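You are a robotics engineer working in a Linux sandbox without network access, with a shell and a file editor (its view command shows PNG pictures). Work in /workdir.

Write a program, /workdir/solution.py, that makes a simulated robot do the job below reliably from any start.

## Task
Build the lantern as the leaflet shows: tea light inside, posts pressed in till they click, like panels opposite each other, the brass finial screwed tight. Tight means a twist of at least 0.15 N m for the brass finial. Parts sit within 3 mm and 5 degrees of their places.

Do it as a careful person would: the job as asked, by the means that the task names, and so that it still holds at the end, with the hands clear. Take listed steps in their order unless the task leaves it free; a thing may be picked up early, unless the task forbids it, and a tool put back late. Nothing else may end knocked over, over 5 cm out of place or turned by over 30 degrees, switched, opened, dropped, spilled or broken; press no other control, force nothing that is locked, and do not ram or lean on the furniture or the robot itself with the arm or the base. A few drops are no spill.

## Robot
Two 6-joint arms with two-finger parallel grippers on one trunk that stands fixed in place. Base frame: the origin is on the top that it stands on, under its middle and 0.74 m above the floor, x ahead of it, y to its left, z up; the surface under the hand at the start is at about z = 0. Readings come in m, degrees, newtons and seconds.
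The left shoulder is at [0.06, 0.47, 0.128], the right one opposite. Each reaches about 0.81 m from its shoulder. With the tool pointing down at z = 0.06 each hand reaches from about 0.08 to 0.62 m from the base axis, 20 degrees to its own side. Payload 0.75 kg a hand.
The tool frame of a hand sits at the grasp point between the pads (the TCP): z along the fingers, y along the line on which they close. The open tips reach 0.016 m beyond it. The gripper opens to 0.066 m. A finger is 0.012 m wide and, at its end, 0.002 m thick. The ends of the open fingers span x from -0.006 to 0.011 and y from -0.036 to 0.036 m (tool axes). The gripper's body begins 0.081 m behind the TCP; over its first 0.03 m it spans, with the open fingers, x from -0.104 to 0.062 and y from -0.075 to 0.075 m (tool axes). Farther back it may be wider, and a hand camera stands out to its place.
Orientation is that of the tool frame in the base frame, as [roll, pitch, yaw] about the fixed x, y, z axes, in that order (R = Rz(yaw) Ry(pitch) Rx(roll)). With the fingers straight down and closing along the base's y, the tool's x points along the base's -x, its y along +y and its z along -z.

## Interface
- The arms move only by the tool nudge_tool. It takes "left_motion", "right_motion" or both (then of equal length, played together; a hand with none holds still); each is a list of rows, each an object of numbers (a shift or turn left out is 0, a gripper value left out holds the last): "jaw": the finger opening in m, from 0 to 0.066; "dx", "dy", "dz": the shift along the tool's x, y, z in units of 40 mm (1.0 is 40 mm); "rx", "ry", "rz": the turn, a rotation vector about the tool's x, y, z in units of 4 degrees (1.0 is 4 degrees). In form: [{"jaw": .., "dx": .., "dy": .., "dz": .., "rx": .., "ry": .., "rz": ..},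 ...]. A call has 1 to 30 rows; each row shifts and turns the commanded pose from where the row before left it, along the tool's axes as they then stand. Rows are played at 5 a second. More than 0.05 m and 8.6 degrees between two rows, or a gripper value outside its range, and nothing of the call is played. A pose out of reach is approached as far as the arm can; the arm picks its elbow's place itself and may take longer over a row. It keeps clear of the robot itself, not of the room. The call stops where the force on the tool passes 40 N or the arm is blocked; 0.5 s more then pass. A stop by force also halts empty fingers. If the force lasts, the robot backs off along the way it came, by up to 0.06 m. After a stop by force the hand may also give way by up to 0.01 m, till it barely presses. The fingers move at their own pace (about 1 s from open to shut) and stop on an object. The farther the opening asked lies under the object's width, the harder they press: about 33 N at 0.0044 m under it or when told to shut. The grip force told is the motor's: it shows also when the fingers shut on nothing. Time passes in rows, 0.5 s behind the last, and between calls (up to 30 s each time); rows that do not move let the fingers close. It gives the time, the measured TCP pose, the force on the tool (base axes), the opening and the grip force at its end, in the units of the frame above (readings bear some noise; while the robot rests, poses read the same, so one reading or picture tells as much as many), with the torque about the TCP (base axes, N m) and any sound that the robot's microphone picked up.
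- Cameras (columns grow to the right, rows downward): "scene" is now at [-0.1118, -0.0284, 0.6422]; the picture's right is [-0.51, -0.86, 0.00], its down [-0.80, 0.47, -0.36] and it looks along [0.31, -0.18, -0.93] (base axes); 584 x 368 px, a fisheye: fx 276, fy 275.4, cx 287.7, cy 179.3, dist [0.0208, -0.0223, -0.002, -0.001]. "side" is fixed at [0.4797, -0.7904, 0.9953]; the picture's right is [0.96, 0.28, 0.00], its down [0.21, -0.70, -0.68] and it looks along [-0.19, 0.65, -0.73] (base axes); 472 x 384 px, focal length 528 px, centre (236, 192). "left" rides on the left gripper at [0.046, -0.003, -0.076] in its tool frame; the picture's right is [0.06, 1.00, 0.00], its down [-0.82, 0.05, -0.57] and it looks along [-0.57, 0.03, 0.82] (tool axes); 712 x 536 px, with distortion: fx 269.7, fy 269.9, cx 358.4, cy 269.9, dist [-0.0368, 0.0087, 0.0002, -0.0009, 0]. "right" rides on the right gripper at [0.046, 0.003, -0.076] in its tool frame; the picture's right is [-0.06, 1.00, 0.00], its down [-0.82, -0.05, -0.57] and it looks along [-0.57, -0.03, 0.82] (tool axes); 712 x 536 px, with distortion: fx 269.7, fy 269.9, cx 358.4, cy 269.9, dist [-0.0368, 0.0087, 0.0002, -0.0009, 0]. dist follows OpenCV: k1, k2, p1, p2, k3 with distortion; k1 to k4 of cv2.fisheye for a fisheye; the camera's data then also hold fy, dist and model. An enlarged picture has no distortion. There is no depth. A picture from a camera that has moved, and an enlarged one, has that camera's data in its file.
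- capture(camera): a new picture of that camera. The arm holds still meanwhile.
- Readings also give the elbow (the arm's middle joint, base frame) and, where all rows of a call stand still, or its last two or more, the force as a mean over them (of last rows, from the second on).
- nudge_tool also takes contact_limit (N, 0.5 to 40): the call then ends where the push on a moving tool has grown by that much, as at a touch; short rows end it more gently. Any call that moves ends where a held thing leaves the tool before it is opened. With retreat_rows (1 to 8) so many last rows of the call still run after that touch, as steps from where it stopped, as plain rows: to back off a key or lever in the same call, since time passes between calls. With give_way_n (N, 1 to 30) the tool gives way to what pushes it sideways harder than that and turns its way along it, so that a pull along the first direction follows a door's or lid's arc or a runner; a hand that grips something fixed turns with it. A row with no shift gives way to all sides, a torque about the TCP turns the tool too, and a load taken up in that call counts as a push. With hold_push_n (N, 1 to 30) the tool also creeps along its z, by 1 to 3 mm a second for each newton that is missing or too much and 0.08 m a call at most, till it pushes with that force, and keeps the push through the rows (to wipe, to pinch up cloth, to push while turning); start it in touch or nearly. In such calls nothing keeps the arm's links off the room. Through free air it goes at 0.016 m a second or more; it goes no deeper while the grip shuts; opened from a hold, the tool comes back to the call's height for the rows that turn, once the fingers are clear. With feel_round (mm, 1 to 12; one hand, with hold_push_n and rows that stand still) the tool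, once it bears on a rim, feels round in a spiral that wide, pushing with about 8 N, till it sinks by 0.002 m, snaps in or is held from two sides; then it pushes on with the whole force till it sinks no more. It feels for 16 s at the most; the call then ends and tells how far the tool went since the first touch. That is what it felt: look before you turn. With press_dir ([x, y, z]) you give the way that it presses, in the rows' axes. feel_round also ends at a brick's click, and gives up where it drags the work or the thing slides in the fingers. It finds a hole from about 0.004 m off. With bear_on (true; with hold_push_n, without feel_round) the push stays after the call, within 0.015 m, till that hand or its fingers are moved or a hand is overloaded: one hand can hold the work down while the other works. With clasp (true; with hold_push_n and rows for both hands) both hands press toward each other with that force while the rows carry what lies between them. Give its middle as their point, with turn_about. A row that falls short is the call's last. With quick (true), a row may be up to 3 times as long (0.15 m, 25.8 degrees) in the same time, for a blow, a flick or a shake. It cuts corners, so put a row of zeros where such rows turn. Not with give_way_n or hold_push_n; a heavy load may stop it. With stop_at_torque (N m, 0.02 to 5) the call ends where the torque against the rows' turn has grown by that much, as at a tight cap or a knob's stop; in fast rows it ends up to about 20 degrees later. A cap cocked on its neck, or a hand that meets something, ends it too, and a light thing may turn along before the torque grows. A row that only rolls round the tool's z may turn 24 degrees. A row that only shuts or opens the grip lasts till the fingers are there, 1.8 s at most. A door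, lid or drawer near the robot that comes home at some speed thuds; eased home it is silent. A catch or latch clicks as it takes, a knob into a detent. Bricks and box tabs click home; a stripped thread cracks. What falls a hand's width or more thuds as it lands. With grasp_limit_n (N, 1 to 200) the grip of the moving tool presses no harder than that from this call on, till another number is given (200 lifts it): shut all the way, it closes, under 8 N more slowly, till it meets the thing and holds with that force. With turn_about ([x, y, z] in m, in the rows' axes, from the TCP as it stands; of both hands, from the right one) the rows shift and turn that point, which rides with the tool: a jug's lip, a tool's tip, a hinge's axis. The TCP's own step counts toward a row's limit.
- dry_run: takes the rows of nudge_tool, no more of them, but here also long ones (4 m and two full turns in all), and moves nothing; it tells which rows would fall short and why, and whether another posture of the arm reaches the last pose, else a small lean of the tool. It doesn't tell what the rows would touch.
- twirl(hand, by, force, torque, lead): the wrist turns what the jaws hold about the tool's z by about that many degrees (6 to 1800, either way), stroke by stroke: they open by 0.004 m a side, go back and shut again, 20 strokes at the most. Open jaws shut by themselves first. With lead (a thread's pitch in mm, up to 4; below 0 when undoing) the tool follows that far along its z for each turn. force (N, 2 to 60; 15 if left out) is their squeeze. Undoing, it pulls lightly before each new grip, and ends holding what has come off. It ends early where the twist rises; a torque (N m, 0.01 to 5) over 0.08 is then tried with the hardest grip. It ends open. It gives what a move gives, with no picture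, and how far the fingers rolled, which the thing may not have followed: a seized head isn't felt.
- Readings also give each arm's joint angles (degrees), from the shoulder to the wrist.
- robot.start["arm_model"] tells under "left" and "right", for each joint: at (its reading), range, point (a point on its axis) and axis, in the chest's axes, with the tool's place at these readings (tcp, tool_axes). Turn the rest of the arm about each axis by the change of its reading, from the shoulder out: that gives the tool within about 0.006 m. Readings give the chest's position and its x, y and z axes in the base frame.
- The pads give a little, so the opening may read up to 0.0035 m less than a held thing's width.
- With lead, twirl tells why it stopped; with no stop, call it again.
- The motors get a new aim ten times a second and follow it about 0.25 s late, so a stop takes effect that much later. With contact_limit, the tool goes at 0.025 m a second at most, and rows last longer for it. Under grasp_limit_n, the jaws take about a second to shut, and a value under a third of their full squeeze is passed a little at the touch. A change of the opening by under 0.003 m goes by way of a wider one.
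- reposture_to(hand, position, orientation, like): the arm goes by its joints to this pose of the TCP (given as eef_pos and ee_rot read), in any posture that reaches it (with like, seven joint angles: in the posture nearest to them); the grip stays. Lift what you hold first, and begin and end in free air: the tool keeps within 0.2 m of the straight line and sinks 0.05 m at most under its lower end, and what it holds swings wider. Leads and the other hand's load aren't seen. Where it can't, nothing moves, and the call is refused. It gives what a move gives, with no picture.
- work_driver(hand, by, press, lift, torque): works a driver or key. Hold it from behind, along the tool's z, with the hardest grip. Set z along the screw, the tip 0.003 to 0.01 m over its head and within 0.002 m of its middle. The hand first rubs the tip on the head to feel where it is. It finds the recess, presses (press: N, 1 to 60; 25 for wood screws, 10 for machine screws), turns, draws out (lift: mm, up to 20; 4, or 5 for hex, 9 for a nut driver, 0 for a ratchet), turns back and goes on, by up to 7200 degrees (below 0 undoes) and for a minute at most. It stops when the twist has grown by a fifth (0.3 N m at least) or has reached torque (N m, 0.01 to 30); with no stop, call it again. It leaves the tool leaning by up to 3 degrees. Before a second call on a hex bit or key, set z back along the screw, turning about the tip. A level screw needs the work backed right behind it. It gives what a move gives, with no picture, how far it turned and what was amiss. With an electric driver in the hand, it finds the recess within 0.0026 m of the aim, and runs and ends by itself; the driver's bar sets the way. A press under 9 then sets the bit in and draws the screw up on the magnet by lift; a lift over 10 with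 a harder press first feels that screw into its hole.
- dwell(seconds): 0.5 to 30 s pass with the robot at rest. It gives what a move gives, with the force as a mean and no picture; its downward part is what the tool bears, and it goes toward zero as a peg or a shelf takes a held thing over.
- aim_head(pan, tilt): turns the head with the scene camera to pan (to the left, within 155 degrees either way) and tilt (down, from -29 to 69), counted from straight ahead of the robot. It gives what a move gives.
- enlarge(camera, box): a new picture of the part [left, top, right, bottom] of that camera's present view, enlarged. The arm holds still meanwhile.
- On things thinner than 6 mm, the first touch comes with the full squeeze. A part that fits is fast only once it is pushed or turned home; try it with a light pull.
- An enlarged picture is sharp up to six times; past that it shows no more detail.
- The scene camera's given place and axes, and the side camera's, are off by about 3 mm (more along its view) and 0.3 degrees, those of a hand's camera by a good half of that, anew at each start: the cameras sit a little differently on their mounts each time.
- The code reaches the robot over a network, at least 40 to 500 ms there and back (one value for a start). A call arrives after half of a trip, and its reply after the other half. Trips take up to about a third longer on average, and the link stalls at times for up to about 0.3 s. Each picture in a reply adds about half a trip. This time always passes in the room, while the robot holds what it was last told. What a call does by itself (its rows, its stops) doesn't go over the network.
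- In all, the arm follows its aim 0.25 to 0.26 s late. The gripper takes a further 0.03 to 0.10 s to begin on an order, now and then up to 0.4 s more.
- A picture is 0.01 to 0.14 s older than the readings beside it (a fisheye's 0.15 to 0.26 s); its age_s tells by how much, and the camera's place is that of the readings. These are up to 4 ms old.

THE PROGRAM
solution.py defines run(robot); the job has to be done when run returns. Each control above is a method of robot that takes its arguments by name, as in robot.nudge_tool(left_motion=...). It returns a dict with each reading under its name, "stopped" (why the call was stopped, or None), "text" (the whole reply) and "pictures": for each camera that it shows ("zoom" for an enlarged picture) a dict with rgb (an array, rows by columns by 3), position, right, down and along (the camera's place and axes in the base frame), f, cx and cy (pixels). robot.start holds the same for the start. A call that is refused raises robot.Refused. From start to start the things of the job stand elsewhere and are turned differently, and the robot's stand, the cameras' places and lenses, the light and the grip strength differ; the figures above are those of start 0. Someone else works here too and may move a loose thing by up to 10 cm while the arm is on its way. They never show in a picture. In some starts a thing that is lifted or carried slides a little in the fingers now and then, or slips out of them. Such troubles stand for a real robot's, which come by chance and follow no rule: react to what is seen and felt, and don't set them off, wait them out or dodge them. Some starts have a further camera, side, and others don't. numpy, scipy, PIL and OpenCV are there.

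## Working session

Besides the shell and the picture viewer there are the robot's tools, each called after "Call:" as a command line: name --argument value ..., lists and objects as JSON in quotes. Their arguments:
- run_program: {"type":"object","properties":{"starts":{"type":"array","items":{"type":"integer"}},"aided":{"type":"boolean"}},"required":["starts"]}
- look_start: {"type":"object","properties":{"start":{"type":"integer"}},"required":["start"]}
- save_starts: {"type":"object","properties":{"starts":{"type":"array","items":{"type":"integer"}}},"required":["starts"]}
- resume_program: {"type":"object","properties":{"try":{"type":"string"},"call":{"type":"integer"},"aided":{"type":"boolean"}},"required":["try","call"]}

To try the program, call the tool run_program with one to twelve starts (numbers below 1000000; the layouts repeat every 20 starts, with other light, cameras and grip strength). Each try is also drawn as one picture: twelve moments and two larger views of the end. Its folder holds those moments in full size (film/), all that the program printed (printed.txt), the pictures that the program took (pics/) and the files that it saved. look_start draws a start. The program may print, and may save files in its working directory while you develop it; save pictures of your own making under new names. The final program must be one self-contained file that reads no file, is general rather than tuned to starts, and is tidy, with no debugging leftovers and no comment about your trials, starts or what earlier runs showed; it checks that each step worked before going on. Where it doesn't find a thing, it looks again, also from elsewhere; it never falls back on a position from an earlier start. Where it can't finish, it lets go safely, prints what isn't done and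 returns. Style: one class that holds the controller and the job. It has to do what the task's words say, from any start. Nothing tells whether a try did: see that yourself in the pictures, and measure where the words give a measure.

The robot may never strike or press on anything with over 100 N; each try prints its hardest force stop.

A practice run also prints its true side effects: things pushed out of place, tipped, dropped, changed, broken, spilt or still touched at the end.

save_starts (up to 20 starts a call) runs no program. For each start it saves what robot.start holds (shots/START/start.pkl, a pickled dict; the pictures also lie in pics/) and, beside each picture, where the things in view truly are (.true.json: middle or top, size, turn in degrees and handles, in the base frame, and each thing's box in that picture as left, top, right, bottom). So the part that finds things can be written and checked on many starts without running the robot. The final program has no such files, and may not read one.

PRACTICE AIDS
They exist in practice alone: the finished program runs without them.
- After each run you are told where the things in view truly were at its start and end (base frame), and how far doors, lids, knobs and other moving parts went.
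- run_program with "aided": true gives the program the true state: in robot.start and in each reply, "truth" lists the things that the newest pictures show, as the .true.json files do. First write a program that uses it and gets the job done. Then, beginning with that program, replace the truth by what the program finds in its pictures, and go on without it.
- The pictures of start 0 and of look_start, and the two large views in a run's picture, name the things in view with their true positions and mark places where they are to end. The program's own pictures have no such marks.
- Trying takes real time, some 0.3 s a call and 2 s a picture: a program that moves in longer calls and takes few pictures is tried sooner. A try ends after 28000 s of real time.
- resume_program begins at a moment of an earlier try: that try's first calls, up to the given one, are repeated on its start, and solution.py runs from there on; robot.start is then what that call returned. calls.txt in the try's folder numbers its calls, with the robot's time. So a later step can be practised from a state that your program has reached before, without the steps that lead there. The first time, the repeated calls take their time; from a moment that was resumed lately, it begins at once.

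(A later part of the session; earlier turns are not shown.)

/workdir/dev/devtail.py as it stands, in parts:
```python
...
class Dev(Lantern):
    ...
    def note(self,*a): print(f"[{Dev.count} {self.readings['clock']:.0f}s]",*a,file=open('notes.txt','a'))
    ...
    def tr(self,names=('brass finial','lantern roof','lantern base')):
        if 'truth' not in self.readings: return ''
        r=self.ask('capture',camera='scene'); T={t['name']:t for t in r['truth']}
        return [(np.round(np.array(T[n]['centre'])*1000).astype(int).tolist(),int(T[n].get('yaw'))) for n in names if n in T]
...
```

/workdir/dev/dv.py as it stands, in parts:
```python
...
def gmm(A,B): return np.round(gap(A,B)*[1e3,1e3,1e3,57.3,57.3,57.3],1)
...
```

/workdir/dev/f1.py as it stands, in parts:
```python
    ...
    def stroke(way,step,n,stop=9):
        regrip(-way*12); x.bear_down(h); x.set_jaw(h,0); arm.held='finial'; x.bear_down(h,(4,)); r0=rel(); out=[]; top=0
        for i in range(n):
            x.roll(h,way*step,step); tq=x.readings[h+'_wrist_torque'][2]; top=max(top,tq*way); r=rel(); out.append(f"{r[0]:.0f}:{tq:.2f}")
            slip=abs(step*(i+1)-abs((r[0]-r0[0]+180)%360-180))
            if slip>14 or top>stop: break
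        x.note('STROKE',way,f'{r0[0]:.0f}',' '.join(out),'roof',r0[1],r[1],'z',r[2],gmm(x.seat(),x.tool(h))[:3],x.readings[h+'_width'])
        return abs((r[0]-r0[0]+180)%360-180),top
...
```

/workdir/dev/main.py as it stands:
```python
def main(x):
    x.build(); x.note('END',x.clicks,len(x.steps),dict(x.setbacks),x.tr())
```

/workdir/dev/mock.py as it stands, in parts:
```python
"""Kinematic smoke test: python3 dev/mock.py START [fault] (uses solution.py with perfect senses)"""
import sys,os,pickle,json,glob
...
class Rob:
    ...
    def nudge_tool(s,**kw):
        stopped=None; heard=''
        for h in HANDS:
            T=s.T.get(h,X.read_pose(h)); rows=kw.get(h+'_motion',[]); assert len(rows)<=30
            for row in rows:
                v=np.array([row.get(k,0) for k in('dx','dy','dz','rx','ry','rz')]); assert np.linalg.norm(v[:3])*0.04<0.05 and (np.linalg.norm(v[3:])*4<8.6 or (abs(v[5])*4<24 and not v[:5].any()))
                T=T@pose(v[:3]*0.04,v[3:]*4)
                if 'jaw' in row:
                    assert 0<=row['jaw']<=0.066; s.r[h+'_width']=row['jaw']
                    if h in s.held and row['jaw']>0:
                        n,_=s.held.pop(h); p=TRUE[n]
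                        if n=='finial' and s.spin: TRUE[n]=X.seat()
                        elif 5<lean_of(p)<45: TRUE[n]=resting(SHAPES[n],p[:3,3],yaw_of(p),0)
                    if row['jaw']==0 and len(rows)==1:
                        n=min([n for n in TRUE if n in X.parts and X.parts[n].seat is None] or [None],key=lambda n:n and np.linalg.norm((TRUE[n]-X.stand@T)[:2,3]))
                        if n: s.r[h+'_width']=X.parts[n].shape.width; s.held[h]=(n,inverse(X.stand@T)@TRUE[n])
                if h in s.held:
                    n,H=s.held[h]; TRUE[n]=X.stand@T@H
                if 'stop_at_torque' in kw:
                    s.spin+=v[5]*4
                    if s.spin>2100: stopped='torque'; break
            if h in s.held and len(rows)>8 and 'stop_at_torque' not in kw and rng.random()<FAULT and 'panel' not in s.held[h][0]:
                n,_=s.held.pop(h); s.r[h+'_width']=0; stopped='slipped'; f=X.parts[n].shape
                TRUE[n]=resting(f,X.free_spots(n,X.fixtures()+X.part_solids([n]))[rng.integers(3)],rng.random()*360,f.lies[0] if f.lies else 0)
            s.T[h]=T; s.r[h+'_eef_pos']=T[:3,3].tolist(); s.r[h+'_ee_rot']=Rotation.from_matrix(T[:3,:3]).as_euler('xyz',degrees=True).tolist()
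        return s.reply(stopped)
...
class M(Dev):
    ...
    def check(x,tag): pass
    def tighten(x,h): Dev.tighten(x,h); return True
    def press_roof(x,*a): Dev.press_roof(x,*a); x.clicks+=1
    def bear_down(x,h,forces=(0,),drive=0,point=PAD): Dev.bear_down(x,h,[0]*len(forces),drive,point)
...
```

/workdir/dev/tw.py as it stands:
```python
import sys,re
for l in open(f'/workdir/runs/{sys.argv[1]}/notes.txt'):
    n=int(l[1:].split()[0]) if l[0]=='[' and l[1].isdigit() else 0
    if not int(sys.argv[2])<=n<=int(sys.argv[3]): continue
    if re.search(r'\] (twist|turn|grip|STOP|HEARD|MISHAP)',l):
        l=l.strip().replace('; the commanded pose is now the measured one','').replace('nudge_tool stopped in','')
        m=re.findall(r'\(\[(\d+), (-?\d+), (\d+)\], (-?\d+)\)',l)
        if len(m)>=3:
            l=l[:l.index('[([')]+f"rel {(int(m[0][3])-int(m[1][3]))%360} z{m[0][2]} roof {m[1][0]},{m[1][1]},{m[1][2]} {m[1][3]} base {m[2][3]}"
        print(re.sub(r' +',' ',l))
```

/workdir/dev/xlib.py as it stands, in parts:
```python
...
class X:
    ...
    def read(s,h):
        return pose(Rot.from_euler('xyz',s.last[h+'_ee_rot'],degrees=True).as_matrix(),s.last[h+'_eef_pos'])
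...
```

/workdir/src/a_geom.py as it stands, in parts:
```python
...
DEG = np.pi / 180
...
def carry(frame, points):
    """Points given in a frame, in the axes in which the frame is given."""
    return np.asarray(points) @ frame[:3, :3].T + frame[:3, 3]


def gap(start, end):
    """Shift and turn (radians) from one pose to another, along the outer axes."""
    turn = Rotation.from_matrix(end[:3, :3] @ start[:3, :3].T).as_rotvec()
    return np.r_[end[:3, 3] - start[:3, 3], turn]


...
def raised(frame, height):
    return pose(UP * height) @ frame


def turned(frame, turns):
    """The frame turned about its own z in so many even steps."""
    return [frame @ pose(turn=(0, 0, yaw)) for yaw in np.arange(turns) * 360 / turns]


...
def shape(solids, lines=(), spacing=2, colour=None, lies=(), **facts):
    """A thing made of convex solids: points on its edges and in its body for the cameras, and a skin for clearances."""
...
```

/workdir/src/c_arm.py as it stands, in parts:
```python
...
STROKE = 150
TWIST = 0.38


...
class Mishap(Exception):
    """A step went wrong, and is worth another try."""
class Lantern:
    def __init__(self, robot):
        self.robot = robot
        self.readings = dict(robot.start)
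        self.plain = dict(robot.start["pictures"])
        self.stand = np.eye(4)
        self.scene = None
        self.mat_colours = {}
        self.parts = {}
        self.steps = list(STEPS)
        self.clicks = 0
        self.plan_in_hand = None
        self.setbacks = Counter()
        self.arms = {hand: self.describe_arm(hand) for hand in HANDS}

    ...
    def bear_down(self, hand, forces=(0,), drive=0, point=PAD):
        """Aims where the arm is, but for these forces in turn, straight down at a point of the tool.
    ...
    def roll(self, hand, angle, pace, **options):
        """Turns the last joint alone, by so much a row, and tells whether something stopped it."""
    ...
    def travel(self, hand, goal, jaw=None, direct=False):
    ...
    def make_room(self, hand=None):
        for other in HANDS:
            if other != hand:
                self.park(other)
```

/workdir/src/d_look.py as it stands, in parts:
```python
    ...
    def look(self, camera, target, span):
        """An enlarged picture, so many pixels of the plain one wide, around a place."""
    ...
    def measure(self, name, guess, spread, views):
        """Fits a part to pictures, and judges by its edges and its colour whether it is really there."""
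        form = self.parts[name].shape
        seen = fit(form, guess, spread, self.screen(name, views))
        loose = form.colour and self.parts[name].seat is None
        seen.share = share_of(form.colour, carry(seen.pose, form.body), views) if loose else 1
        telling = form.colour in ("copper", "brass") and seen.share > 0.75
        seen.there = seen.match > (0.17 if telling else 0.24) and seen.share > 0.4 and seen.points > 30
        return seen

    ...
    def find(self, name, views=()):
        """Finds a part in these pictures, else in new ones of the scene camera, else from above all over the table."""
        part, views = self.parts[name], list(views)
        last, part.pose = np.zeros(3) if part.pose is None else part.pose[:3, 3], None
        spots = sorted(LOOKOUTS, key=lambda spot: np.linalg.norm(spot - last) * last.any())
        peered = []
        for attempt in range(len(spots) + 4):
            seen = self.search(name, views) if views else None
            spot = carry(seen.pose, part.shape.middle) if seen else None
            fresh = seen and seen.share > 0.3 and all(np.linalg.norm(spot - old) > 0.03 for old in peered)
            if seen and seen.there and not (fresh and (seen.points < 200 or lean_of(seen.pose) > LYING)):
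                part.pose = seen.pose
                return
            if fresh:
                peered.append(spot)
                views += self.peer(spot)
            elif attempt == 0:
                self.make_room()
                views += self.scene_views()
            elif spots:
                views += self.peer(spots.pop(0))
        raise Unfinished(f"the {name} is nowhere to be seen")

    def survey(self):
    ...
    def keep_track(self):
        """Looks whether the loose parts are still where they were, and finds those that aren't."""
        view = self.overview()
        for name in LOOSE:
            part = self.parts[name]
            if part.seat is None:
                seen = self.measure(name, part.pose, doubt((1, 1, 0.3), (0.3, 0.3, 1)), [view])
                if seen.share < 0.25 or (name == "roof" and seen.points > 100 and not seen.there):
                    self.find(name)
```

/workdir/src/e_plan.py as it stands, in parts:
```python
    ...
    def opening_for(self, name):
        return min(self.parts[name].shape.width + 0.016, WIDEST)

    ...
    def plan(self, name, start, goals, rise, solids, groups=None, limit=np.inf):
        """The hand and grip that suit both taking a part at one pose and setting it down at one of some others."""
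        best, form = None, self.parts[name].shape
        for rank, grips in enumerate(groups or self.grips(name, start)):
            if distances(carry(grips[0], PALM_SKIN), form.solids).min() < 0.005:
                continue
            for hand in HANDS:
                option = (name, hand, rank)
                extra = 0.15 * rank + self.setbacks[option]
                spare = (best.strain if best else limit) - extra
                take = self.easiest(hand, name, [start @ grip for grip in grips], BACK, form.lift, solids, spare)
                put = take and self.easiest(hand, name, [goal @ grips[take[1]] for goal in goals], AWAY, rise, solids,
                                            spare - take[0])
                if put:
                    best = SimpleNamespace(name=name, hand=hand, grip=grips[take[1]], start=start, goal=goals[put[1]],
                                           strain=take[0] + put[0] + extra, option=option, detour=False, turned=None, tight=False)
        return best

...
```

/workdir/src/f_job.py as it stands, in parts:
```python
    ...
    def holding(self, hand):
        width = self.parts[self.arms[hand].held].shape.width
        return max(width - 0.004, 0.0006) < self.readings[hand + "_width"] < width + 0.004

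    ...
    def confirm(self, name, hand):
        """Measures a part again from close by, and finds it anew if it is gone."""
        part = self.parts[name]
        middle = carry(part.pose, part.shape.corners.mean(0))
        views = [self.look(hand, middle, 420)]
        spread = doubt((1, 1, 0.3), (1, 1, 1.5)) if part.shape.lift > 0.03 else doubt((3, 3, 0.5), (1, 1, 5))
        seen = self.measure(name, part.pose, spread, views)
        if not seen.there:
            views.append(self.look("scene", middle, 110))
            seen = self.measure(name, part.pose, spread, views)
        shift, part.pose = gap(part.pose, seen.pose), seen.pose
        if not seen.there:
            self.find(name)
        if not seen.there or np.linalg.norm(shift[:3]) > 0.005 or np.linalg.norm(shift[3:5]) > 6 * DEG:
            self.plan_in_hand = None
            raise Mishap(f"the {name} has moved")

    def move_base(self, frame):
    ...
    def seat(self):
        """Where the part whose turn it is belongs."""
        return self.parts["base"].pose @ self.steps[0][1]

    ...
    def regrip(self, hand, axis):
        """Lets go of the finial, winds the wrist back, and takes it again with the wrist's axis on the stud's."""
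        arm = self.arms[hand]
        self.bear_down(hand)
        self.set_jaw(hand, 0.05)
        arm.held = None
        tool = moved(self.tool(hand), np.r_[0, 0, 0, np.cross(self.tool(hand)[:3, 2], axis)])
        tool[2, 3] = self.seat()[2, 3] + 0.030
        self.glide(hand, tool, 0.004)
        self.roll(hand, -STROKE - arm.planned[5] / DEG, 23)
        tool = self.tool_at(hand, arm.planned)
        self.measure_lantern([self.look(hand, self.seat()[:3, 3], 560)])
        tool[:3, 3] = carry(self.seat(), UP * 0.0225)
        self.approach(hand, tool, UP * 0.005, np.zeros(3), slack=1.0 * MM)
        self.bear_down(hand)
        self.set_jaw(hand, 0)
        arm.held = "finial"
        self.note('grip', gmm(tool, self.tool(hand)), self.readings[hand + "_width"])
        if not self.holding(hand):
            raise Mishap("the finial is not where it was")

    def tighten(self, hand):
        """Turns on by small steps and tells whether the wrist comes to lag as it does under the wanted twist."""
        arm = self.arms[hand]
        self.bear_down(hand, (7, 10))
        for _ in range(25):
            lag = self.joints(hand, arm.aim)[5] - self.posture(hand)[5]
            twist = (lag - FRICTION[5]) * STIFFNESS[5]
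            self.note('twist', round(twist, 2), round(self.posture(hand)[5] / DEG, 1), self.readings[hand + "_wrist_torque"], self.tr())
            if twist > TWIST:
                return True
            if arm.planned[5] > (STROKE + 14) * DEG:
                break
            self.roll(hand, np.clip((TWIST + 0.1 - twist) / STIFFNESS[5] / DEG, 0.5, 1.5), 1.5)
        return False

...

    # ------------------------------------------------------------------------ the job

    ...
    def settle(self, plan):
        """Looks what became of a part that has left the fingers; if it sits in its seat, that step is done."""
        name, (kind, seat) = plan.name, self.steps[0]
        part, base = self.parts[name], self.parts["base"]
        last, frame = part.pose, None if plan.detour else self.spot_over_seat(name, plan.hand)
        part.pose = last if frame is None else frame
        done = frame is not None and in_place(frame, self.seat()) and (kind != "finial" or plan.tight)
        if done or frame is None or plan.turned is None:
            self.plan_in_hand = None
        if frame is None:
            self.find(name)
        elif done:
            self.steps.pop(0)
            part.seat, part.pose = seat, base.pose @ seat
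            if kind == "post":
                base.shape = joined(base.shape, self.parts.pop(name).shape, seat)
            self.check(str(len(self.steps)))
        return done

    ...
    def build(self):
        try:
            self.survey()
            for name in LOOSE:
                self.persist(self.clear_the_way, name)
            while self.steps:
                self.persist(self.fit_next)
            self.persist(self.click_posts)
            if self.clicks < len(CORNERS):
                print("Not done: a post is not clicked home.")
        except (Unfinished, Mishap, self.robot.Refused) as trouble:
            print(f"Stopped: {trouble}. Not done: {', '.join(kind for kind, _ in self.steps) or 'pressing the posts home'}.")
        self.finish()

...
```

```bash
cd /workdir; python3 dev/tw.py 030_start208 0 9999 | grep -E "turn|twist|STOP|grip " | cut -c1-170 | head -90 | tail -75
```

```text
[440 788s] turn 1200 [ 1.6 0.9 20.7] 0.0214 [0.2, 0.3, 1.3] [-0.07, -0.13, 0.15] rel 124 z203 roof 264,57,165 179 base -90
[448 799s] grip [ 0.6 -0.5 0.1 -0.3 0.2 -0. ] 0.0222
[451 804s] turn 1300 [ 0.4 -0.5 22.4] 0.0222 [0.5, -2.7, 6.2] [0.03, 0.05, 0.1] rel 19 z202 roof 266,54,165 179 base -90
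[454 809s] turn 1400 [ 1.2 0. 22. ] 0.0216 [0.5, -0.8, 3.4] [-0.05, -0.13, 0.16] rel 278 z202 roof 266,53,165 179 base -90
[457 817s] turn 1472 [ 2.7 -0.5 21.6] 0.0215 [2.2, -2.7, 5.5] [-0.11, -0.13, 0.15] rel 205 z202 roof 266,54,164 179 base -90
[460 821s] turn 1500 [ 2.6 -0.7 21.6] 0.0217 [-5.3, 9.3, -0.6] [-0.4, 0.08, 0.19] rel 176 z202 roof 266,55,165 179 base -90
[470 836s] grip [ 0.4 -1.2 0.2 -0.1 -0.2 0.1] 0.023
[473 844s] turn 1573 [-0. -0.4 22.3] 0.023 [-3.3, 5.8, 0.3] [-0.28, 0.06, 0.15] rel 104 z202 roof 266,54,165 179 base -90
[476 852s] turn 1645 [-0. -0. 21.9] 0.023 [-0.6, 1.2, 1.7] [-0.15, -0.23, 0.14] rel 32 z201 roof 266,54,165 179 base -90
[479 859s] turn 1718 [ 0.4 0.7 21.9] 0.023 [2.2, -3.8, 4.2] [-0.06, 0.16, 0.12] rel 320 z201 roof 266,54,165 179 base -90
[482 867s] turn 1790 [ 0.5 0.6 21.7] 0.023 [2.2, -2.3, 2.1] [-0.08, 0.18, 0.15] rel 248 z201 roof 265,55,165 179 base -90
[485 870s] turn 1803 [ 0.4 0.6 21.6] 0.023 [1.5, -3.7, 1.8] [-0.19, 0.13, 0.16] rel 236 z201 roof 265,55,165 179 base -90
[495 884s] grip [ 0.2 -0.3 1.1 0.1 -0.1 -0.1] 0.022
[498 891s] turn 1875 [-0.7 0. 23.1] 0.022 [-1.2, 3.7, 1.4] [-0.2, -0.14, 0.16] rel 166 z201 roof 266,55,165 -180 base -90
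[501 899s] turn 1948 [-0.2 1. 22.7] 0.0217 [-2.3, 4.1, 0.5] [0.05, -0.17, 0.14] rel 96 z201 roof 265,55,165 180 base -90
[504 907s] turn 2020 [ 0.7 0.8 22.4] 0.0217 [4.2, -8.1, 9.0] [0.18, -0.1, 0.15] rel 25 z200 roof 265,55,164 180 base -90
[507 914s] turn 2093 [ 0.7 0.6 22.2] 0.0218 [0.9, -2.4, 6.7] [0.26, -0.1, 0.13] rel 315 z200 roof 265,56,165 179 base -90
[510 916s] turn 2104 [ 0.6 0.7 22.2] 0.0218 [0.4, -2.2, 4.5] [0.24, -0.13, 0.14] rel 304 z200 roof 265,56,165 179 base -90
[519 929s] grip [ 0. -0.3 -1.1 0.2 -0.1 -0. ] 0.0223
[522 937s] turn 2177 [-0.5 1.3 21.4] 0.022 [-3.6, 6.6, -0.2] [-0.19, 0.05, 0.18] rel 228 z200 roof 265,57,165 178 base -90
[524 942s] STOP row 9 (left hand): the torque grew by the amount asked
[525 942s] turn 2196 [-0.7 1.1 21. ] 0.0221 [1.5, -2.7, 1.5] [0.21, 0.19, -0.07] rel 210 z200 roof 265,56,165 177 base -90
[527 943s] twist 0.02 -58.9 [0.11, -0.2, 0.1] rel 210 z200 roof 265,56,165 177 base -90
[529 944s] twist 0.1 -57.7 [-0.03, -0.1, 0.25] rel 208 z200 roof 265,56,165 178 base -91
[531 945s] twist 0.11 -56.3 [-0.05, -0.05, 0.24] rel 208 z200 roof 264,56,165 177 base -91
[533 946s] twist 0.12 -54.9 [-0.3, -0.05, 0.3] rel 208 z200 roof 265,56,165 177 base -91
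[535 946s] twist 0.14 -53.4 [-0.09, 0.03, 0.33] rel 207 z200 roof 264,56,165 177 base -91
[537 947s] twist 0.14 -51.9 [-0.04, -0.13, 0.27] rel 207 z200 roof 265,56,165 177 base -91
[539 948s] twist 0.13 -50.4 [-0.12, -0.06, 0.28] rel 207 z200 roof 265,56,165 177 base -91
[541 949s] twist 0.1 -48.7 [-0.04, -0.04, 0.29] rel 207 z200 roof 265,55,165 177 base -91
[543 950s] twist 0.14 -47.4 [0.04, -0.03, 0.34] rel 207 z200 roof 265,55,165 177 base -91
[545 951s] twist 0.13 -45.9 [-0.06, 0.02, 0.24] rel 207 z200 roof 265,55,165 177 base -91
[547 951s] twist 0.08 -44.2 [-0.06, 0.14, 0.16] rel 207 z200 roof 265,55,164 178 base -91
[549 952s] twist 0.13 -42.9 [0.04, -0.1, 0.23] rel 207 z200 roof 265,55,164 177 base -91
[551 953s] twist 0.16 -41.6 [-0.15, -0.16, 0.46] rel 206 z200 roof 265,56,165 177 base -91
[553 954s] twist 0.1 -39.7 [-0.15, -0.06, 0.28] rel 205 z200 roof 265,56,165 177 base -91
[555 955s] twist 0.14 -38.4 [-0.05, -0.09, 0.37] rel 203 z200 roof 265,55,165 177 base -91
[557 956s] twist 0.14 -37.0 [-0.14, -0.08, 0.27] rel 202 z200 roof 265,56,165 177 base -91
[559 956s] twist 0.15 -35.5 [0.37, -0.08, 0.53] rel 202 z200 roof 265,55,165 176 base -91
[561 957s] twist 0.22 -34.3 [-0.15, 0.16, 0.34] rel 201 z200 roof 265,55,165 176 base -91
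[563 958s] twist 0.11 -32.6 [-0.33, 0.07, 0.22] rel 199 z200 roof 266,56,165 177 base -92
[565 959s] twist 0.07 -30.9 [-0.07, -0.07, 0.23] rel 199 z200 roof 266,56,164 177 base -92
[567 960s] twist 0.12 -29.6 [0.35, -0.17, 0.27] rel 200 z200 roof 266,55,165 176 base -92
[569 961s] twist 0.07 -27.9 [0.28, -0.09, 0.24] rel 199 z200 roof 266,55,165 177 base -92
[571 962s] twist 0.1 -26.5 [0.37, -0.01, 0.2] rel 200 z200 roof 266,54,164 177 base -92
[573 962s] twist 0.08 -24.9 [0.41, -0.06, 0.5] rel 200 z200 roof 267,55,165 177 base -92
[575 963s] twist 0.07 -23.4 [0.32, -0.02, 0.19] rel 200 z200 roof 267,55,165 177 base -92
[578 966s] STOP row 3 (left hand): the torque grew by the amount asked
[579 966s] turn 2206 [-2.1 4.5 20. ] 0.021 [2.4, -3.1, 2.0] [0.18, 0.14, -0.09] rel 199 z200 roof 267,55,165 176 base -92
[581 967s] twist 0.06 -17.8 [0.27, -0.18, 0.11] rel 200 z200 roof 266,55,164 176 base -92
[583 968s] twist 0.19 -16.9 [-0.06, -0.06, 0.31] rel 199 z200 roof 266,56,165 176 base -92
[585 969s] twist 0.23 -15.7 [-0.05, -0.08, 0.43] rel 200 z200 roof 266,56,165 175 base -92
[587 970s] twist 0.25 -14.6 [-0.05, -0.19, 0.49] rel 199 z200 roof 266,56,165 176 base -92
[589 971s] twist 0.18 -13.2 [0.32, -0.09, 0.26] rel 199 z200 roof 266,55,164 176 base -92
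[591 972s] twist 0.16 -11.7 [-0.07, -0.12, 0.26] rel 199 z200 roof 266,56,165 176 base -92
[593 972s] twist 0.1 -9.9 [0.24, 0.0, 0.14] rel 199 z200 roof 266,55,164 177 base -92
[595 973s] twist 0.17 -8.7 [-0.04, -0.1, 0.28] rel 199 z200 roof 267,56,165 176 base -92
[597 974s] twist 0.13 -7.1 [0.22, 0.0, 0.25] rel 199 z200 roof 267,55,165 175 base -93
[599 975s] twist 0.19 -5.8 [0.33, 0.0, 0.32] rel 198 z200 roof 266,55,165 175 base -93
[601 976s] twist 0.2 -4.5 [-0.07, -0.12, 0.32] rel 198 z200 roof 267,55,165 174 base -93
[603 977s] twist 0.26 -3.5 [0.1, -0.02, 0.43] rel 198 z200 roof 267,55,165 174 base -94
[605 978s] twist 0.19 -2.1 [-0.06, -0.36, 0.42] rel 198 z200 roof 267,55,165 173 base -94
[607 978s] twist 0.25 -1.0 [0.36, -0.01, 0.35] rel 196 z200 roof 267,55,165 174 base -94
[609 979s] twist 0.26 0.1 [-0.23, -0.11, 0.4] rel 197 z200 roof 267,54,165 173 base -94
[611 980s] twist 0.19 1.5 [0.22, -0.25, 0.26] rel 196 z200 roof 267,54,165 174 base -94
[613 981s] twist 0.19 2.8 [0.35, -0.35, 0.37] rel 197 z200 roof 267,54,165 173 base -94
[615 982s] twist 0.09 4.7 [0.14, -0.05, 0.04] rel 197 z200 roof 268,53,165 176 base -94
[617 982s] twist 0.11 6.1 [-0.06, -0.29, 0.16] rel 196 z200 roof 267,53,164 176 base -94
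[619 983s] twist 0.18 7.3 [0.14, 0.06, 0.18] rel 197 z200 roof 268,53,165 175 base -94
[621 984s] twist 0.1 9.1 [0.27, -0.28, 0.17] rel 197 z200 roof 268,53,165 175 base -94
[623 985s] twist 0.21 10.1 [-0.19, -0.16, 0.26] rel 196 z200 roof 268,53,165 175 base -94
[625 986s] twist 0.11 11.8 [0.19, -0.1, 0.24] rel 196 z200 roof 268,53,165 175 base -94
[627 987s] twist 0.08 13.5 [0.2, -0.18, 0.11] rel 196 z200 roof 268,52,165 176 base -94
[629 988s] twist 0.11 14.8 [0.14, 0.02, 0.1] rel 196 z200 roof 268,52,165 176 base -94
[632 991s] STOP row 4 (left hand): the held thing left the tool
```

```bash
cd /workdir; cp -r src dev/src_bak_0245; python3 - <<'EOF'
import re
def sub(path, old, new):
    s=open(path).read(); assert s.count(old)==1,(path,old,s.count(old)); open(path,'w').write(s.replace(old,new))
sub('src/c_arm.py','TWIST = 0.38\n','FREE_RUN = 2050\nTIGHT = 0.15\n')
sub('src/c_arm.py',"        self.clicks = 0\n","        self.clicks = 0\n        self.idle_twists = []\n        self.twist = 0\n")
sub('src/d_look.py',"""        seen.there = seen.match > (0.17 if telling else 0.24) and seen.share > 0.4 and seen.points > 30
""","""        seen.there = seen.match > (0.17 if telling else 0.24 if seen.share > 0.4 else 0.37) and seen.points > 30
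""")
sub('src/d_look.py',"""                if seen.share < 0.25 or (name == "roof" and seen.points > 100 and not seen.there):
""","""                if not seen.there and (seen.share < 0.25 or (name == "roof" and seen.points > 100)):
""")
sub('src/f_job.py',"""        part = self.parts[name]
        middle = carry(part.pose, part.shape.corners.mean(0))
        views = [self.look(hand, middle, 420)]
""","""        part, tool = self.parts[name], self.tool(hand)
        known, middle = part.pose, carry(part.pose, part.shape.corners.mean(0))
        views = [self.look(hand, middle, 420)]
""")
sub('src/f_job.py',"""        shift, part.pose = gap(part.pose, seen.pose), seen.pose
        if not seen.there:
            self.find(name)
        if not seen.there or np.linalg.norm(shift[:3]) > 0.005 or np.linalg.norm(shift[3:5]) > 6 * DEG:
            self.plan_in_hand = None
            raise Mishap(f"the {name} has moved")
""","""        part.pose = seen.pose
        if not seen.there:
            self.find(name)
            part.pose = min(turned(part.pose, part.shape.turns), key=lambda frame: np.linalg.norm(gap(known, frame)[3:]))
        shift = gap(known, part.pose)
        if np.linalg.norm(shift[:3]) > 0.005 or np.linalg.norm(shift[3:] * [1, 1, 0.4]) > 7 * DEG:
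            self.plan_in_hand = None
            raise Mishap(f"the {name} has moved")
        if not seen.there:
            self.make_room(hand)
            self.travel(hand, tool, self.opening_for(name))
""")
s=open('src/f_job.py').read()
a=s.index("    def tighten(self, hand):"); b=s.index("    # ------------------------------------------------------------------------ the job")
s=s[:a]+'''    def screw_on(self, plan, angle, **options):
        """Turns the finial on, and gives the twist that the wrist reads then; None if something stopped it."""
        arm = self.arms[plan.hand]
        start = arm.planned[5]
        stopped = self.roll(plan.hand, angle, 8, **options)
        plan.turned += max((arm.planned[5] - start) / DEG, 2)
        self.note('turn', int(plan.turned), gmm(self.seat(), self.tool(plan.hand))[:3], self.readings[plan.hand + "_width"], self.readings[plan.hand + "_wrist_force"], self.readings[plan.hand + "_wrist_torque"], self.tr() if angle != 10 else '')
        return None if stopped else self.readings[plan.hand + "_wrist_torque"][2]

    def run_down(self, plan):
        """Turns fast while the finial can't have met its seat yet, and tells whether that took the whole stroke."""
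        while plan.turned < FREE_RUN and self.stroke_left(plan.hand) > 3:
            self.bear_down(plan.hand, (4,))
            twist = self.screw_on(plan, min(self.stroke_left(plan.hand), 100), stop_at_torque=0.2)
            if twist is None:
                return False
            self.idle_twists.append(twist)
        return self.stroke_left(plan.hand) <= 3

    def tighten(self, plan):
        """Turns on by small steps till the twist is well over what is asked, but not far once the fingers may slip."""
        hand, idle, twists, loaded = plan.hand, np.median(self.idle_twists or [TIGHT]), [0], 0
        while self.twist < 1.5 * TIGHT and loaded < 5 and self.stroke_left(hand) > 0 and self.holding(hand):
            if len(twists) % 8 == 1 and not loaded:
                self.bear_down(hand, (4,))
            twist = self.screw_on(plan, 10 if twists[-1] < 0.03 and self.twist < 0.1 else 4)
            twists.append(0 if twist is None else twist - idle)
            self.twist = max(self.twist, np.mean(twists[-2:]))
            loaded += loaded > 0 or np.mean(twists[-2:]) > 0.1
        self.setbacks["slips"] += loaded == 5
        self.note('TIGHTEN', round(idle, 3), np.round(twists, 2), round(self.twist, 3), self.tr())

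    def stroke_left(self, hand):
        return STROKE - self.arms[hand].planned[5] / DEG

    def screw(self, plan):
        """Screws the finial down stroke by stroke and tightens it."""
        tool = plan.goal @ plan.grip
        if plan.turned is not None:
            self.make_room(plan.hand)
            self.travel(plan.hand, raised(tool, 0.015), 0.05)
        plan.turned = plan.turned or 0
        while self.twist < 1.25 * TIGHT and self.setbacks["slips"] < 3 and plan.turned < 2 * FREE_RUN:
            self.regrip(plan.hand, tool[:3, 2])
            if not self.run_down(plan):
                self.tighten(plan)
        plan.screwed = True

'''+s[b:]
s=s.replace("UP * 0.0225)","UP * 0.0208)").replace('(kind != "finial" or plan.tight)','(kind != "finial" or plan.screwed)')
s=s.replace('''                print("Not done: a post is not clicked home.")
''','''                print("Not done: a post is not clicked home.")
            if self.twist < TIGHT:
                print("Not done: the finial is not tight.")
''')
open('src/f_job.py','w').write(s)
sub('src/e_plan.py' if 'tight=False' in open('src/e_plan.py').read() else 'src/d_look.py','tight=False','screwed=False')
s=open('dev/mock.py').read()
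s=s.replace("""                if 'stop_at_torque' in kw:
                    s.spin+=v[5]*4
                    if s.spin>2100: stopped='torque'; break
""","""                if h in s.held and s.held[h][0]=='finial' and list(row)==['rz']:
                    s.spin+=v[5]*4; s.r[h+'_wrist_torque']=[0,0,0.14+np.clip((s.spin-2200)*0.0095,0,0.25)+rng.normal()*0.025]
""").replace("    def tighten(x,h): Dev.tighten(x,h); return True\n","").replace("len(rows)>8 and 'stop_at_torque' not in kw","len(rows)>8 and not s.spin")
open('dev/mock.py','w').write(s)
EOF
grep -n "tight" src/*.py | cut -c1-160; sh dev/build.sh dev/main.py; export OMP_NUM_THREADS=1; (python3 dev/mock.py 1 2>&1 | tail -3; grep -E "TIGHTEN|CRASH|END|MISHAP" /tmp/mock/1/notes.txt) & (python3 dev/mock.py 3 0.12 1 2>&1 | tail -5;  grep -E "TIGHTEN|CRASH|END|MISHAP" /tmp/mock/3/notes.txt); wait
```

```text
src/f_job.py:349:    def tighten(self, plan):
src/f_job.py:366:        """Screws the finial down stroke by stroke and tightens it."""
src/f_job.py:375:                self.tighten(plan)
src/f_job.py:504:                print("Not done: the finial is not tight.")
3 calls 446 left 0 real 38 {'slips': np.int64(1)}
[334 334s] TIGHTEN 0.138 [ 0.    0.03  0.02  0.01  0.02 -0.01 -0.   -0.02 -0.01  0.    0.03  0.13  0.12  0.15  0.2   0.25  0.22] 0.231 
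[446 446s] END 4 0 {'slips': np.int64(1)} 
1 calls 448 left 0 real 46 {'slips': np.int64(1)}
[335 335s] TIGHTEN 0.144 [ 0.    0.01  0.01  0.    0.02  0.01 -0.1  -0.   -0.02  0.01 -0.02  0.06  0.15  0.17  0.18  0.24  0.22] 0.229 
[448 448s] END 4 0 {'slips': np.int64(1)} 
```

Call:
run_program --starts '[300,302,303,306,307,310,312,315]' --aided true

```text
start 300: the program ran to its end; ended at 2138 s after 1411 calls; force stops 8, the hardest at 41 N; side effects: none; picture: runs/032_start300/film.png
truly, at the start (base frame, m): battery tea light middle [0.275, 0.234, 0.029], turned -39.0 degrees; copper tree panel middle [0.208, -0.25, 0.061], turned -90.0 degrees; gold sunburst panel middle [0.26, -0.25, 0.061], turned -90.0 degrees; copper tree panel middle [0.312, -0.25, 0.061], turned -90.0 degrees; gold sunburst panel middle [0.364, -0.25, 0.061], turned -90.0 degrees; lantern roof middle [0.402, 0.165, 0.038], turned -179.0 degrees; copper roof step middle [0.434, -0.092, 0.015], turned -108.0 degrees; black roof step middle [0.403, -0.208, 0.015], turned -126.0 degrees; grooved post middle [0.215, 0.125, 0.071], turned -90.0 degrees; grooved post middle [0.27, 0.125, 0.071], turned -90.0 degrees; grooved post middle [0.215, 0.18, 0.071], turned -90.0 degrees; grooved post middle [0.27, 0.18, 0.071], turned -90.0 degrees; brass finial middle [0.139, -0.083, 0.018], turned -174.0 degrees; lantern project board middle [0.315, -0.045, 0.015], turned -90.0 degrees; lantern base middle [0.265, -0.045, 0.02], turned -90.0 degrees; lantern leaflet middle [0.579, -0.036, 0.133], turned -90.0 degrees
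truly, at the end (base frame, m): battery tea light middle [0.264, -0.042, 0.041], turned -9.0 degrees; copper tree panel middle [0.264, 0.006, 0.083], turned -180.0 degrees; gold sunburst panel middle [0.312, -0.042, 0.083], turned -90.0 degrees; copper tree panel middle [0.264, -0.09, 0.083], turned -180.0 degrees; gold sunburst panel middle [0.216, -0.042, 0.083], turned -89.0 degrees; lantern roof middle [0.445, -0.116, 0.039], turned 92.0 degrees; copper roof step middle [0.445, -0.115, 0.04], turned -89.0 degrees; black roof step middle [0.454, -0.115, 0.031], turned -5.0 degrees; grooved post middle [0.312, -0.09, 0.083], turned -89.0 degrees; grooved post middle [0.216, -0.09, 0.083], turned -90.0 degrees; grooved post middle [0.312, 0.006, 0.083], turned 180.0 degrees; grooved post middle [0.216, 0.006, 0.083], turned -90.0 degrees; brass finial middle [0.471, -0.115, 0.015], turned 158.0 degrees; blue t-shirt middle [0.409, -0.46, 0.038]; red t-shirt middle [0.4, 0.379, 0.039]; grey shirt tray middle [0.405, -0.465, 0.025], turned -90.0 degrees
Not done: a post is not clicked home.
real 3996

start 302: the program ran to its end; ended at 762 s after 340 calls; force stops 1, the hardest at 40 N; side effects: none; picture: runs/032_start302/film.png
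truly, at the start (base frame, m): battery tea light middle [0.483, -0.066, 0.029], turned 140.0 degrees; copper tree panel middle [0.258, -0.1, 0.061], turned -90.0 degrees; gold sunburst panel middle [0.31, -0.1, 0.061], turned -90.0 degrees; copper tree panel middle [0.362, -0.1, 0.061], turned -90.0 degrees; gold sunburst panel middle [0.414, -0.1, 0.061], turned -90.0 degrees; lantern roof middle [0.437, 0.327, 0.038], turned -87.0 degrees; copper roof step middle [0.444, 0.099, 0.015], turned 147.0 degrees; black roof step middle [0.491, 0.183, 0.015], turned 131.0 degrees; grooved post middle [0.265, 0.275, 0.071], turned -90.0 degrees; grooved post middle [0.32, 0.275, 0.071], turned -90.0 degrees; grooved post middle [0.265, 0.33, 0.071], turned -90.0 degrees; grooved post middle [0.32, 0.33, 0.071], turned -90.0 degrees; brass finial middle [0.424, 0.159, 0.027], turned 32.0 degrees; lantern base middle [0.315, 0.105, 0.02], turned -90.0 degrees; lantern project board middle [0.365, 0.105, 0.015], turned -90.0 degrees; lantern leaflet middle [0.625, 0.105, 0.133], turned -90.0 degrees
truly, at the end (base frame, m): battery tea light middle [0.316, 0.105, 0.041], turned 47.0 degrees; copper tree panel middle [0.316, 0.157, 0.084], turned -1.0 degrees; gold sunburst panel middle [0.372, 0.098, 0.091], turned -80.0 degrees; copper tree panel middle [0.315, -0.002, 0.037], turned 0.0 degrees; gold sunburst panel middle [0.153, 0.022, 0.006], turned -31.0 degrees; lantern roof middle [0.263, 0.091, 0.099], turned 147.0 degrees; copper roof step middle [0.444, 0.099, 0.015], turned 147.0 degrees; black roof step middle [0.491, 0.183, 0.015], turned 131.0 degrees; grooved post middle [0.266, 0.001, 0.037], turned 179.0 degrees; grooved post middle [0.267, 0.158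, 0.085], turned 180.0 degrees; grooved post middle [0.364, 0.001, 0.037], turned -180.0 degrees; grooved post middle [0.367, 0.156, 0.084], turned -90.0 degrees; brass finial middle [0.159, -0.055, 0.018], turned -23.0 degrees; red t-shirt middle [0.45, 0.529, 0.039]; white shirt tray middle [0.455, 0.525, 0.025], turned -90.0 degrees; blue t-shirt middle [0.459, -0.31, 0.038]
Stopped: the roof is nowhere to be seen. Not done: roof, copper step, black step, finial.
real 1273

start 303: the program ran to its end; ended at 1862 s after 1171 calls; force stops 8, the hardest at 41 N; side effects: none; picture: runs/032_start303/film.png
truly, at the start (base frame, m): battery tea light middle [0.416, -0.076, 0.029], turned 41.0 degrees; copper tree panel middle [0.208, -0.25, 0.061], turned -90.0 degrees; gold sunburst panel middle [0.26, -0.25, 0.061], turned -90.0 degrees; copper tree panel middle [0.312, -0.25, 0.061], turned -90.0 degrees; gold sunburst panel middle [0.364, -0.25, 0.061], turned -90.0 degrees; lantern roof middle [0.376, 0.122, 0.038], turned 8.0 degrees; copper roof step middle [0.388, 0.0, 0.015], turned -118.0 degrees; black roof step middle [0.401, -0.242, 0.015], turned -169.0 degrees; grooved post middle [0.215, 0.125, 0.071], turned -90.0 degrees; grooved post middle [0.27, 0.125, 0.071], turned -90.0 degrees; grooved post middle [0.215, 0.18, 0.071], turned -90.0 degrees; grooved post middle [0.27, 0.18, 0.071], turned -90.0 degrees; brass finial middle [0.398, -0.332, 0.027], turned -35.0 degrees; lantern base middle [0.265, -0.045, 0.02], turned -90.0 degrees; lantern project board middle [0.315, -0.045, 0.015], turned -90.0 degrees; blue t-shirt middle [0.409, -0.46, 0.038]
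truly, at the end (base frame, m): battery tea light middle [0.264, -0.046, 0.041], turned 50.0 degrees; copper tree panel middle [0.26, 0.078, 0.034], turned 176.0 degrees; gold sunburst panel middle [0.362, -0.046, 0.024], turned -94.0 degrees; copper tree panel middle [0.262, -0.093, 0.083], turned 179.0 degrees; gold sunburst panel middle [0.137, -0.027, 0.008], turned -80.0 degrees; lantern roof middle [0.28, 0.002, 0.08], turned -8.0 degrees; copper roof step middle [0.281, 0.003, 0.079], turned -98.0 degrees; black roof step middle [0.281, 0.005, 0.091], turned 81.0 degrees; grooved post middle [0.311, -0.094, 0.083], turned -91.0 degrees; grooved post middle [0.215, -0.093, 0.083], turned -91.0 degrees; grooved post middle [0.316, 0.076, 0.027], turned 178.0 degrees; grooved post middle [0.21, 0.068, 0.038], turned 71.0 degrees; brass finial middle [0.281, 0.009, 0.115], turned -51.0 degrees; blue t-shirt middle [0.409, -0.46, 0.038]; red t-shirt middle [0.4, 0.379, 0.039]; grey shirt tray middle [0.405, -0.465, 0.025], turned -90.0 degrees
Not done: a post is not clicked home.
real 3333

start 306: the program ran to its end; ended at 2086 s after 1465 calls; force stops 17, the hardest at 41 N; side effects: none; picture: runs/032_start306/film.png
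truly, at the start (base frame, m): battery tea light middle [0.15, -0.075, 0.025], turned -85.0 degrees; copper tree panel middle [0.208, -0.2, 0.061], turned -90.0 degrees; gold sunburst panel middle [0.26, -0.2, 0.061], turned -90.0 degrees; copper tree panel middle [0.312, -0.2, 0.061], turned -90.0 degrees; gold sunburst panel middle [0.364, -0.2, 0.061], turned -90.0 degrees; lantern roof middle [0.382, 0.193, 0.038], turned 17.0 degrees; copper roof step middle [0.432, -0.041, 0.015], turned -100.0 degrees; black roof step middle [0.251, -0.111, 0.015], turned -102.0 degrees; grooved post middle [0.215, 0.175, 0.071], turned -90.0 degrees; grooved post middle [0.27, 0.175, 0.071], turned -90.0 degrees; grooved post middle [0.215, 0.23, 0.071], turned -90.0 degrees; grooved post middle [0.27, 0.23, 0.071], turned -90.0 degrees; brass finial middle [0.444, -0.244, 0.027], turned -99.0 degrees; lantern base middle [0.265, 0.005, 0.02], turned -90.0 degrees; lantern project board middle [0.315, 0.005, 0.015], turned -90.0 degrees; lantern leaflet middle [0.575, 0.005, 0.133], turned -90.0 degrees
truly, at the end (base frame, m): battery tea light middle [0.266, 0.004, 0.041], turned -11.0 degrees; copper tree panel middle [0.268, 0.053, 0.083], turned -2.0 degrees; gold sunburst panel middle [0.314, 0.004, 0.083], turned -92.0 degrees; copper tree panel middle [0.265, -0.042, 0.083], turned 178.0 degrees; gold sunburst panel middle [0.218, 0.007, 0.083], turned -92.0 degrees; lantern roof middle [0.267, 0.005, 0.165], turned -92.0 degrees; copper roof step middle [0.266, 0.005, 0.164], turned -92.0 degrees; black roof step middle [0.266, 0.005, 0.176], turned 178.0 degrees; grooved post middle [0.313, -0.044, 0.083], turned 178.0 degrees; grooved post middle [0.22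, 0.055, 0.083], turned 178.0 degrees; grooved post middle [0.217, -0.041, 0.083], turned 178.0 degrees; grooved post middle [0.316, 0.052, 0.083], turned -92.0 degrees; brass finial middle [0.267, 0.005, 0.2], turned -167.0 degrees; red t-shirt middle [0.4, 0.429, 0.039]; blue t-shirt middle [0.409, -0.409, 0.038]; white shirt tray middle [0.405, 0.425, 0.025], turned -90.0 degrees
Stopped: the left arm was stopped: stopped in row 2 (left hand): the force on the tool passed its limit at 40 N (the readings are from after the stop); the commanded pose is now the measured one. Not done: pressing the posts home.
real 4318

start 307: the program ran to its end; ended at 869 s after 433 calls; force stops 0; side effects: none; picture: runs/032_start307/film.png
truly, at the start (base frame, m): battery tea light middle [0.336, 0.116, 0.029], turned -64.0 degrees; copper tree panel middle [0.258, -0.2, 0.061], turned -90.0 degrees; gold sunburst panel middle [0.31, -0.2, 0.061], turned -90.0 degrees; copper tree panel middle [0.362, -0.2, 0.061], turned -90.0 degrees; gold sunburst panel middle [0.414, -0.2, 0.061], turned -90.0 degrees; lantern roof middle [0.437, 0.227, 0.038], turned -87.0 degrees; copper roof step middle [0.2, -0.097, 0.012], turned -68.0 degrees; black roof step middle [0.235, 0.107, 0.015], turned 38.0 degrees; grooved post middle [0.265, 0.175, 0.071], turned -90.0 degrees; grooved post middle [0.32, 0.175, 0.071], turned -90.0 degrees; grooved post middle [0.265, 0.23, 0.071], turned -90.0 degrees; grooved post middle [0.32, 0.23, 0.071], turned -90.0 degrees; brass finial middle [0.177, -0.157, 0.009], turned 98.0 degrees; lantern base middle [0.315, 0.005, 0.02], turned -90.0 degrees; lantern project board middle [0.365, 0.005, 0.015], turned -90.0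 degrees; lantern leaflet middle [0.625, 0.005, 0.133], turned -90.0 degrees
truly, at the end (base frame, m): battery tea light middle [0.313, 0.007, 0.041], turned -80.0 degrees; gold sunburst panel middle [0.36, 0.003, 0.084], turned -95.0 degrees; copper tree panel middle [0.308, -0.041, 0.083], turned 175.0 degrees; gold sunburst panel middle [0.265, 0.011, 0.084], turned -95.0 degrees; lantern roof middle [0.312, 0.006, 0.165], turned 174.0 degrees; copper roof step middle [0.312, 0.006, 0.165], turned -6.0 degrees; black roof step middle [0.312, 0.006, 0.177], turned -13.0 degrees; grooved post middle [0.364, 0.051, 0.084], turned 176.0 degrees; grooved post middle [0.269, 0.059, 0.084], turned -94.0 degrees; grooved post middle [0.356, -0.045, 0.083], turned -95.0 degrees; grooved post middle [0.261, -0.037, 0.083], turned -95.0 degrees; brass finial middle [0.312, 0.006, 0.207], turned 168.0 degrees; lantern base middle [0.313, 0.008, 0.02], turned -95.0 degrees; lantern project board middle [0.365, 0.005, 0.015], turned -90.0 degrees; blue t-shirt middle [0.459, -0.41, 0.038]; grey shirt tray middle [0.455, -0.415, 0.025], turned -90.0 degrees
CRASH
real 1512

start 310: the program ran to its end; ended at 2078 s after 1392 calls; force stops 14, the hardest at 42 N; side effects: none; picture: runs/032_start310/film.png
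truly, at the start (base frame, m): battery tea light middle [0.148, -0.052, 0.024], turned -45.0 degrees; copper tree panel middle [0.208, -0.2, 0.061], turned -90.0 degrees; gold sunburst panel middle [0.26, -0.2, 0.061], turned -90.0 degrees; copper tree panel middle [0.312, -0.2, 0.061], turned -90.0 degrees; gold sunburst panel middle [0.364, -0.2, 0.061], turned -90.0 degrees; lantern roof middle [0.183, 0.325, 0.035], turned 95.0 degrees; copper roof step middle [0.43, 0.011, 0.015], turned -18.0 degrees; black roof step middle [0.242, 0.108, 0.015], turned 177.0 degrees; grooved post middle [0.215, 0.175, 0.071], turned -90.0 degrees; grooved post middle [0.27, 0.175, 0.071], turned -90.0 degrees; grooved post middle [0.215, 0.23, 0.071], turned -90.0 degrees; grooved post middle [0.27, 0.23, 0.071], turned -90.0 degrees; brass finial middle [0.392, -0.067, 0.027], turned -72.0 degrees; lantern base middle [0.265, 0.005, 0.02], turned -90.0 degrees; lantern project board middle [0.315, 0.005, 0.015], turned -90.0 degrees; lantern leaflet middle [0.575, 0.005, 0.133], turned -90.0 degrees
truly, at the end (base frame, m): battery tea light middle [0.265, 0.003, 0.041], turned -33.0 degrees; copper tree panel middle [0.266, 0.052, 0.083], turned 0.0 degrees; gold sunburst panel middle [0.314, 0.003, 0.083], turned -90.0 degrees; copper tree panel middle [0.265, -0.044, 0.083], turned 179.0 degrees; gold sunburst panel middle [0.218, 0.004, 0.083], turned -90.0 degrees; lantern roof middle [0.266, 0.003, 0.165], turned 0.0 degrees; copper roof step middle [0.266, 0.003, 0.164], turned -2.0 degrees; black roof step middle [0.266, 0.003, 0.176], turned -175.0 degrees; grooved post middle [0.314, 0.051, 0.083], turned -180.0 degrees; grooved post middle [0.218, 0.052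, 0.083], turned -90.0 degrees; grooved post middle [0.313, -0.045, 0.083], turned -90.0 degrees; grooved post middle [0.217, -0.044, 0.083], turned -90.0 degrees; brass finial middle [0.266, 0.003, 0.2], turned -86.0 degrees; red t-shirt middle [0.4, 0.429, 0.039]; blue t-shirt middle [0.409, -0.41, 0.038]; white shirt tray middle [0.405, 0.425, 0.025], turned -90.0 degrees
Stopped: the left arm was stopped: stopped in row 2 (left hand): the force on the tool passed its limit at 40 N (the readings are from after the stop); the commanded pose is now the measured one. Not done: pressing the posts home.
real 4339

start 312: the program ran to its end; ended at 1166 s after 704 calls; force stops 17, the hardest at 45 N; side effects: none; picture: runs/032_start312/film.png
truly, at the start (base frame, m): battery tea light middle [0.098, 0.114, 0.024], turned -135.0 degrees; copper tree panel middle [0.158, -0.15, 0.061], turned -90.0 degrees; gold sunburst panel middle [0.21, -0.15, 0.061], turned -90.0 degrees; copper tree panel middle [0.262, -0.15, 0.061], turned -90.0 degrees; gold sunburst panel middle [0.314, -0.15, 0.061], turned -90.0 degrees; lantern roof middle [0.337, 0.277, 0.038], turned -87.0 degrees; copper roof step middle [0.113, -0.173, 0.015], turned -53.0 degrees; black roof step middle [0.138, 0.348, 0.015], turned -118.0 degrees; grooved post middle [0.165, 0.225, 0.071], turned -90.0 degrees; grooved post middle [0.22, 0.225, 0.071], turned -90.0 degrees; grooved post middle [0.165, 0.28, 0.071], turned -90.0 degrees; grooved post middle [0.22, 0.28, 0.071], turned -90.0 degrees; brass finial middle [0.174, 0.187, 0.027], turned -10.0 degrees; lantern project board middle [0.265, 0.055, 0.015], turned -90.0 degrees; lantern base middle [0.215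, 0.055, 0.02], turned -90.0 degrees; lantern leaflet middle [0.529, 0.077, 0.133], turned -91.0 degrees
truly, at the end (base frame, m): battery tea light middle [0.216, 0.056, 0.041], turned -61.0 degrees; copper tree panel middle [0.216, 0.108, 0.084], turned 0.0 degrees; gold sunburst panel middle [0.269, 0.056, 0.085], turned -90.0 degrees; copper tree panel middle [0.214, 0.001, 0.086], turned -179.0 degrees; gold sunburst panel middle [0.162, 0.057, 0.084], turned -91.0 degrees; lantern roof middle [0.199, 0.063, 0.118], turned -92.0 degrees; copper roof step middle [0.199, 0.063, 0.118], turned 87.0 degrees; black roof step middle [0.199, 0.063, 0.107], turned 178.0 degrees; grooved post middle [0.268, 0.107, 0.084], turned 179.0 degrees; grooved post middle [0.163, 0.108, 0.084], turned -90.0 degrees; grooved post middle [0.161, 0.0, 0.084], turned -90.0 degrees; grooved post middle [0.269, 0.006, 0.085], turned -90.0 degrees; brass finial middle [0.196, 0.066, 0.083], turned -60.0 degrees; red t-shirt middle [0.35, 0.479, 0.039]; white shirt tray middle [0.355, 0.475, 0.025], turned -90.0 degrees; blue t-shirt middle [0.359, -0.36, 0.038]
Stopped: the left arm was stopped: stopped in row 3 (left hand): the force on the tool passed its limit at 42 N (the readings are from after the stop); the commanded pose is now the measured one. Not done: pressing the posts home.
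real 2535

start 315: the program ran to its end; ended at 1564 s after 923 calls; force stops 16, the hardest at 41 N; side effects: none; picture: runs/032_start315/film.png
truly, at the start (base frame, m): battery tea light middle [0.161, 0.231, 0.02], turned -85.0 degrees; copper tree panel middle [0.258, -0.2, 0.061], turned -90.0 degrees; gold sunburst panel middle [0.31, -0.2, 0.061], turned -90.0 degrees; copper tree panel middle [0.362, -0.2, 0.061], turned -90.0 degrees; gold sunburst panel middle [0.414, -0.2, 0.061], turned -90.0 degrees; lantern roof middle [0.437, 0.227, 0.038], turned -87.0 degrees; copper roof step middle [0.478, 0.007, 0.015], turned 151.0 degrees; black roof step middle [0.34, 0.269, 0.015], turned -170.0 degrees; grooved post middle [0.265, 0.175, 0.071], turned -90.0 degrees; grooved post middle [0.32, 0.175, 0.071], turned -90.0 degrees; grooved post middle [0.265, 0.23, 0.071], turned -90.0 degrees; grooved post middle [0.32, 0.23, 0.071], turned -90.0 degrees; brass finial middle [0.238, 0.12, 0.027], turned 160.0 degrees; lantern base middle [0.315, 0.005, 0.02], turned -90.0 degrees; lantern project board middle [0.365, 0.005, 0.015], turned -90.0 degrees; red t-shirt middle [0.45, 0.429, 0.039]
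truly, at the end (base frame, m): battery tea light middle [0.315, 0.007, 0.041], turned -52.0 degrees; copper tree panel middle [0.315, 0.054, 0.083], turned 0.0 degrees; gold sunburst panel middle [0.364, 0.007, 0.083], turned -90.0 degrees; copper tree panel middle [0.316, -0.042, 0.083], turned -180.0 degrees; gold sunburst panel middle [0.268, 0.006, 0.083], turned -90.0 degrees; lantern roof middle [0.316, 0.006, 0.165], turned -180.0 degrees; copper roof step middle [0.316, 0.006, 0.164], turned 83.0 degrees; black roof step middle [0.316, 0.006, 0.176], turned 173.0 degrees; grooved post middle [0.363, 0.054, 0.083], turned -179.0 degrees; grooved post middle [0.267, 0.054, 0.083], turned -89.0 degrees; grooved post middle [0.364, -0.041, 0.083], turned -89.0 degrees; grooved post middle [0.268, -0.043, 0.083], turned -90.0 degrees; brass finial middle [0.316, 0.006, 0.2], turned -7.0 degrees; red t-shirt middle [0.45, 0.429, 0.039]; blue t-shirt middle [0.459, -0.409, 0.038]; white shirt tray middle [0.455, 0.425, 0.025], turned -90.0 degrees
Stopped: the left arm was stopped: stopped in row 2 (left hand): the force on the tool passed its limit at 40 N (the readings are from after the stop); the commanded pose is now the measured one. Not done: pressing the posts home.
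real 3056
```

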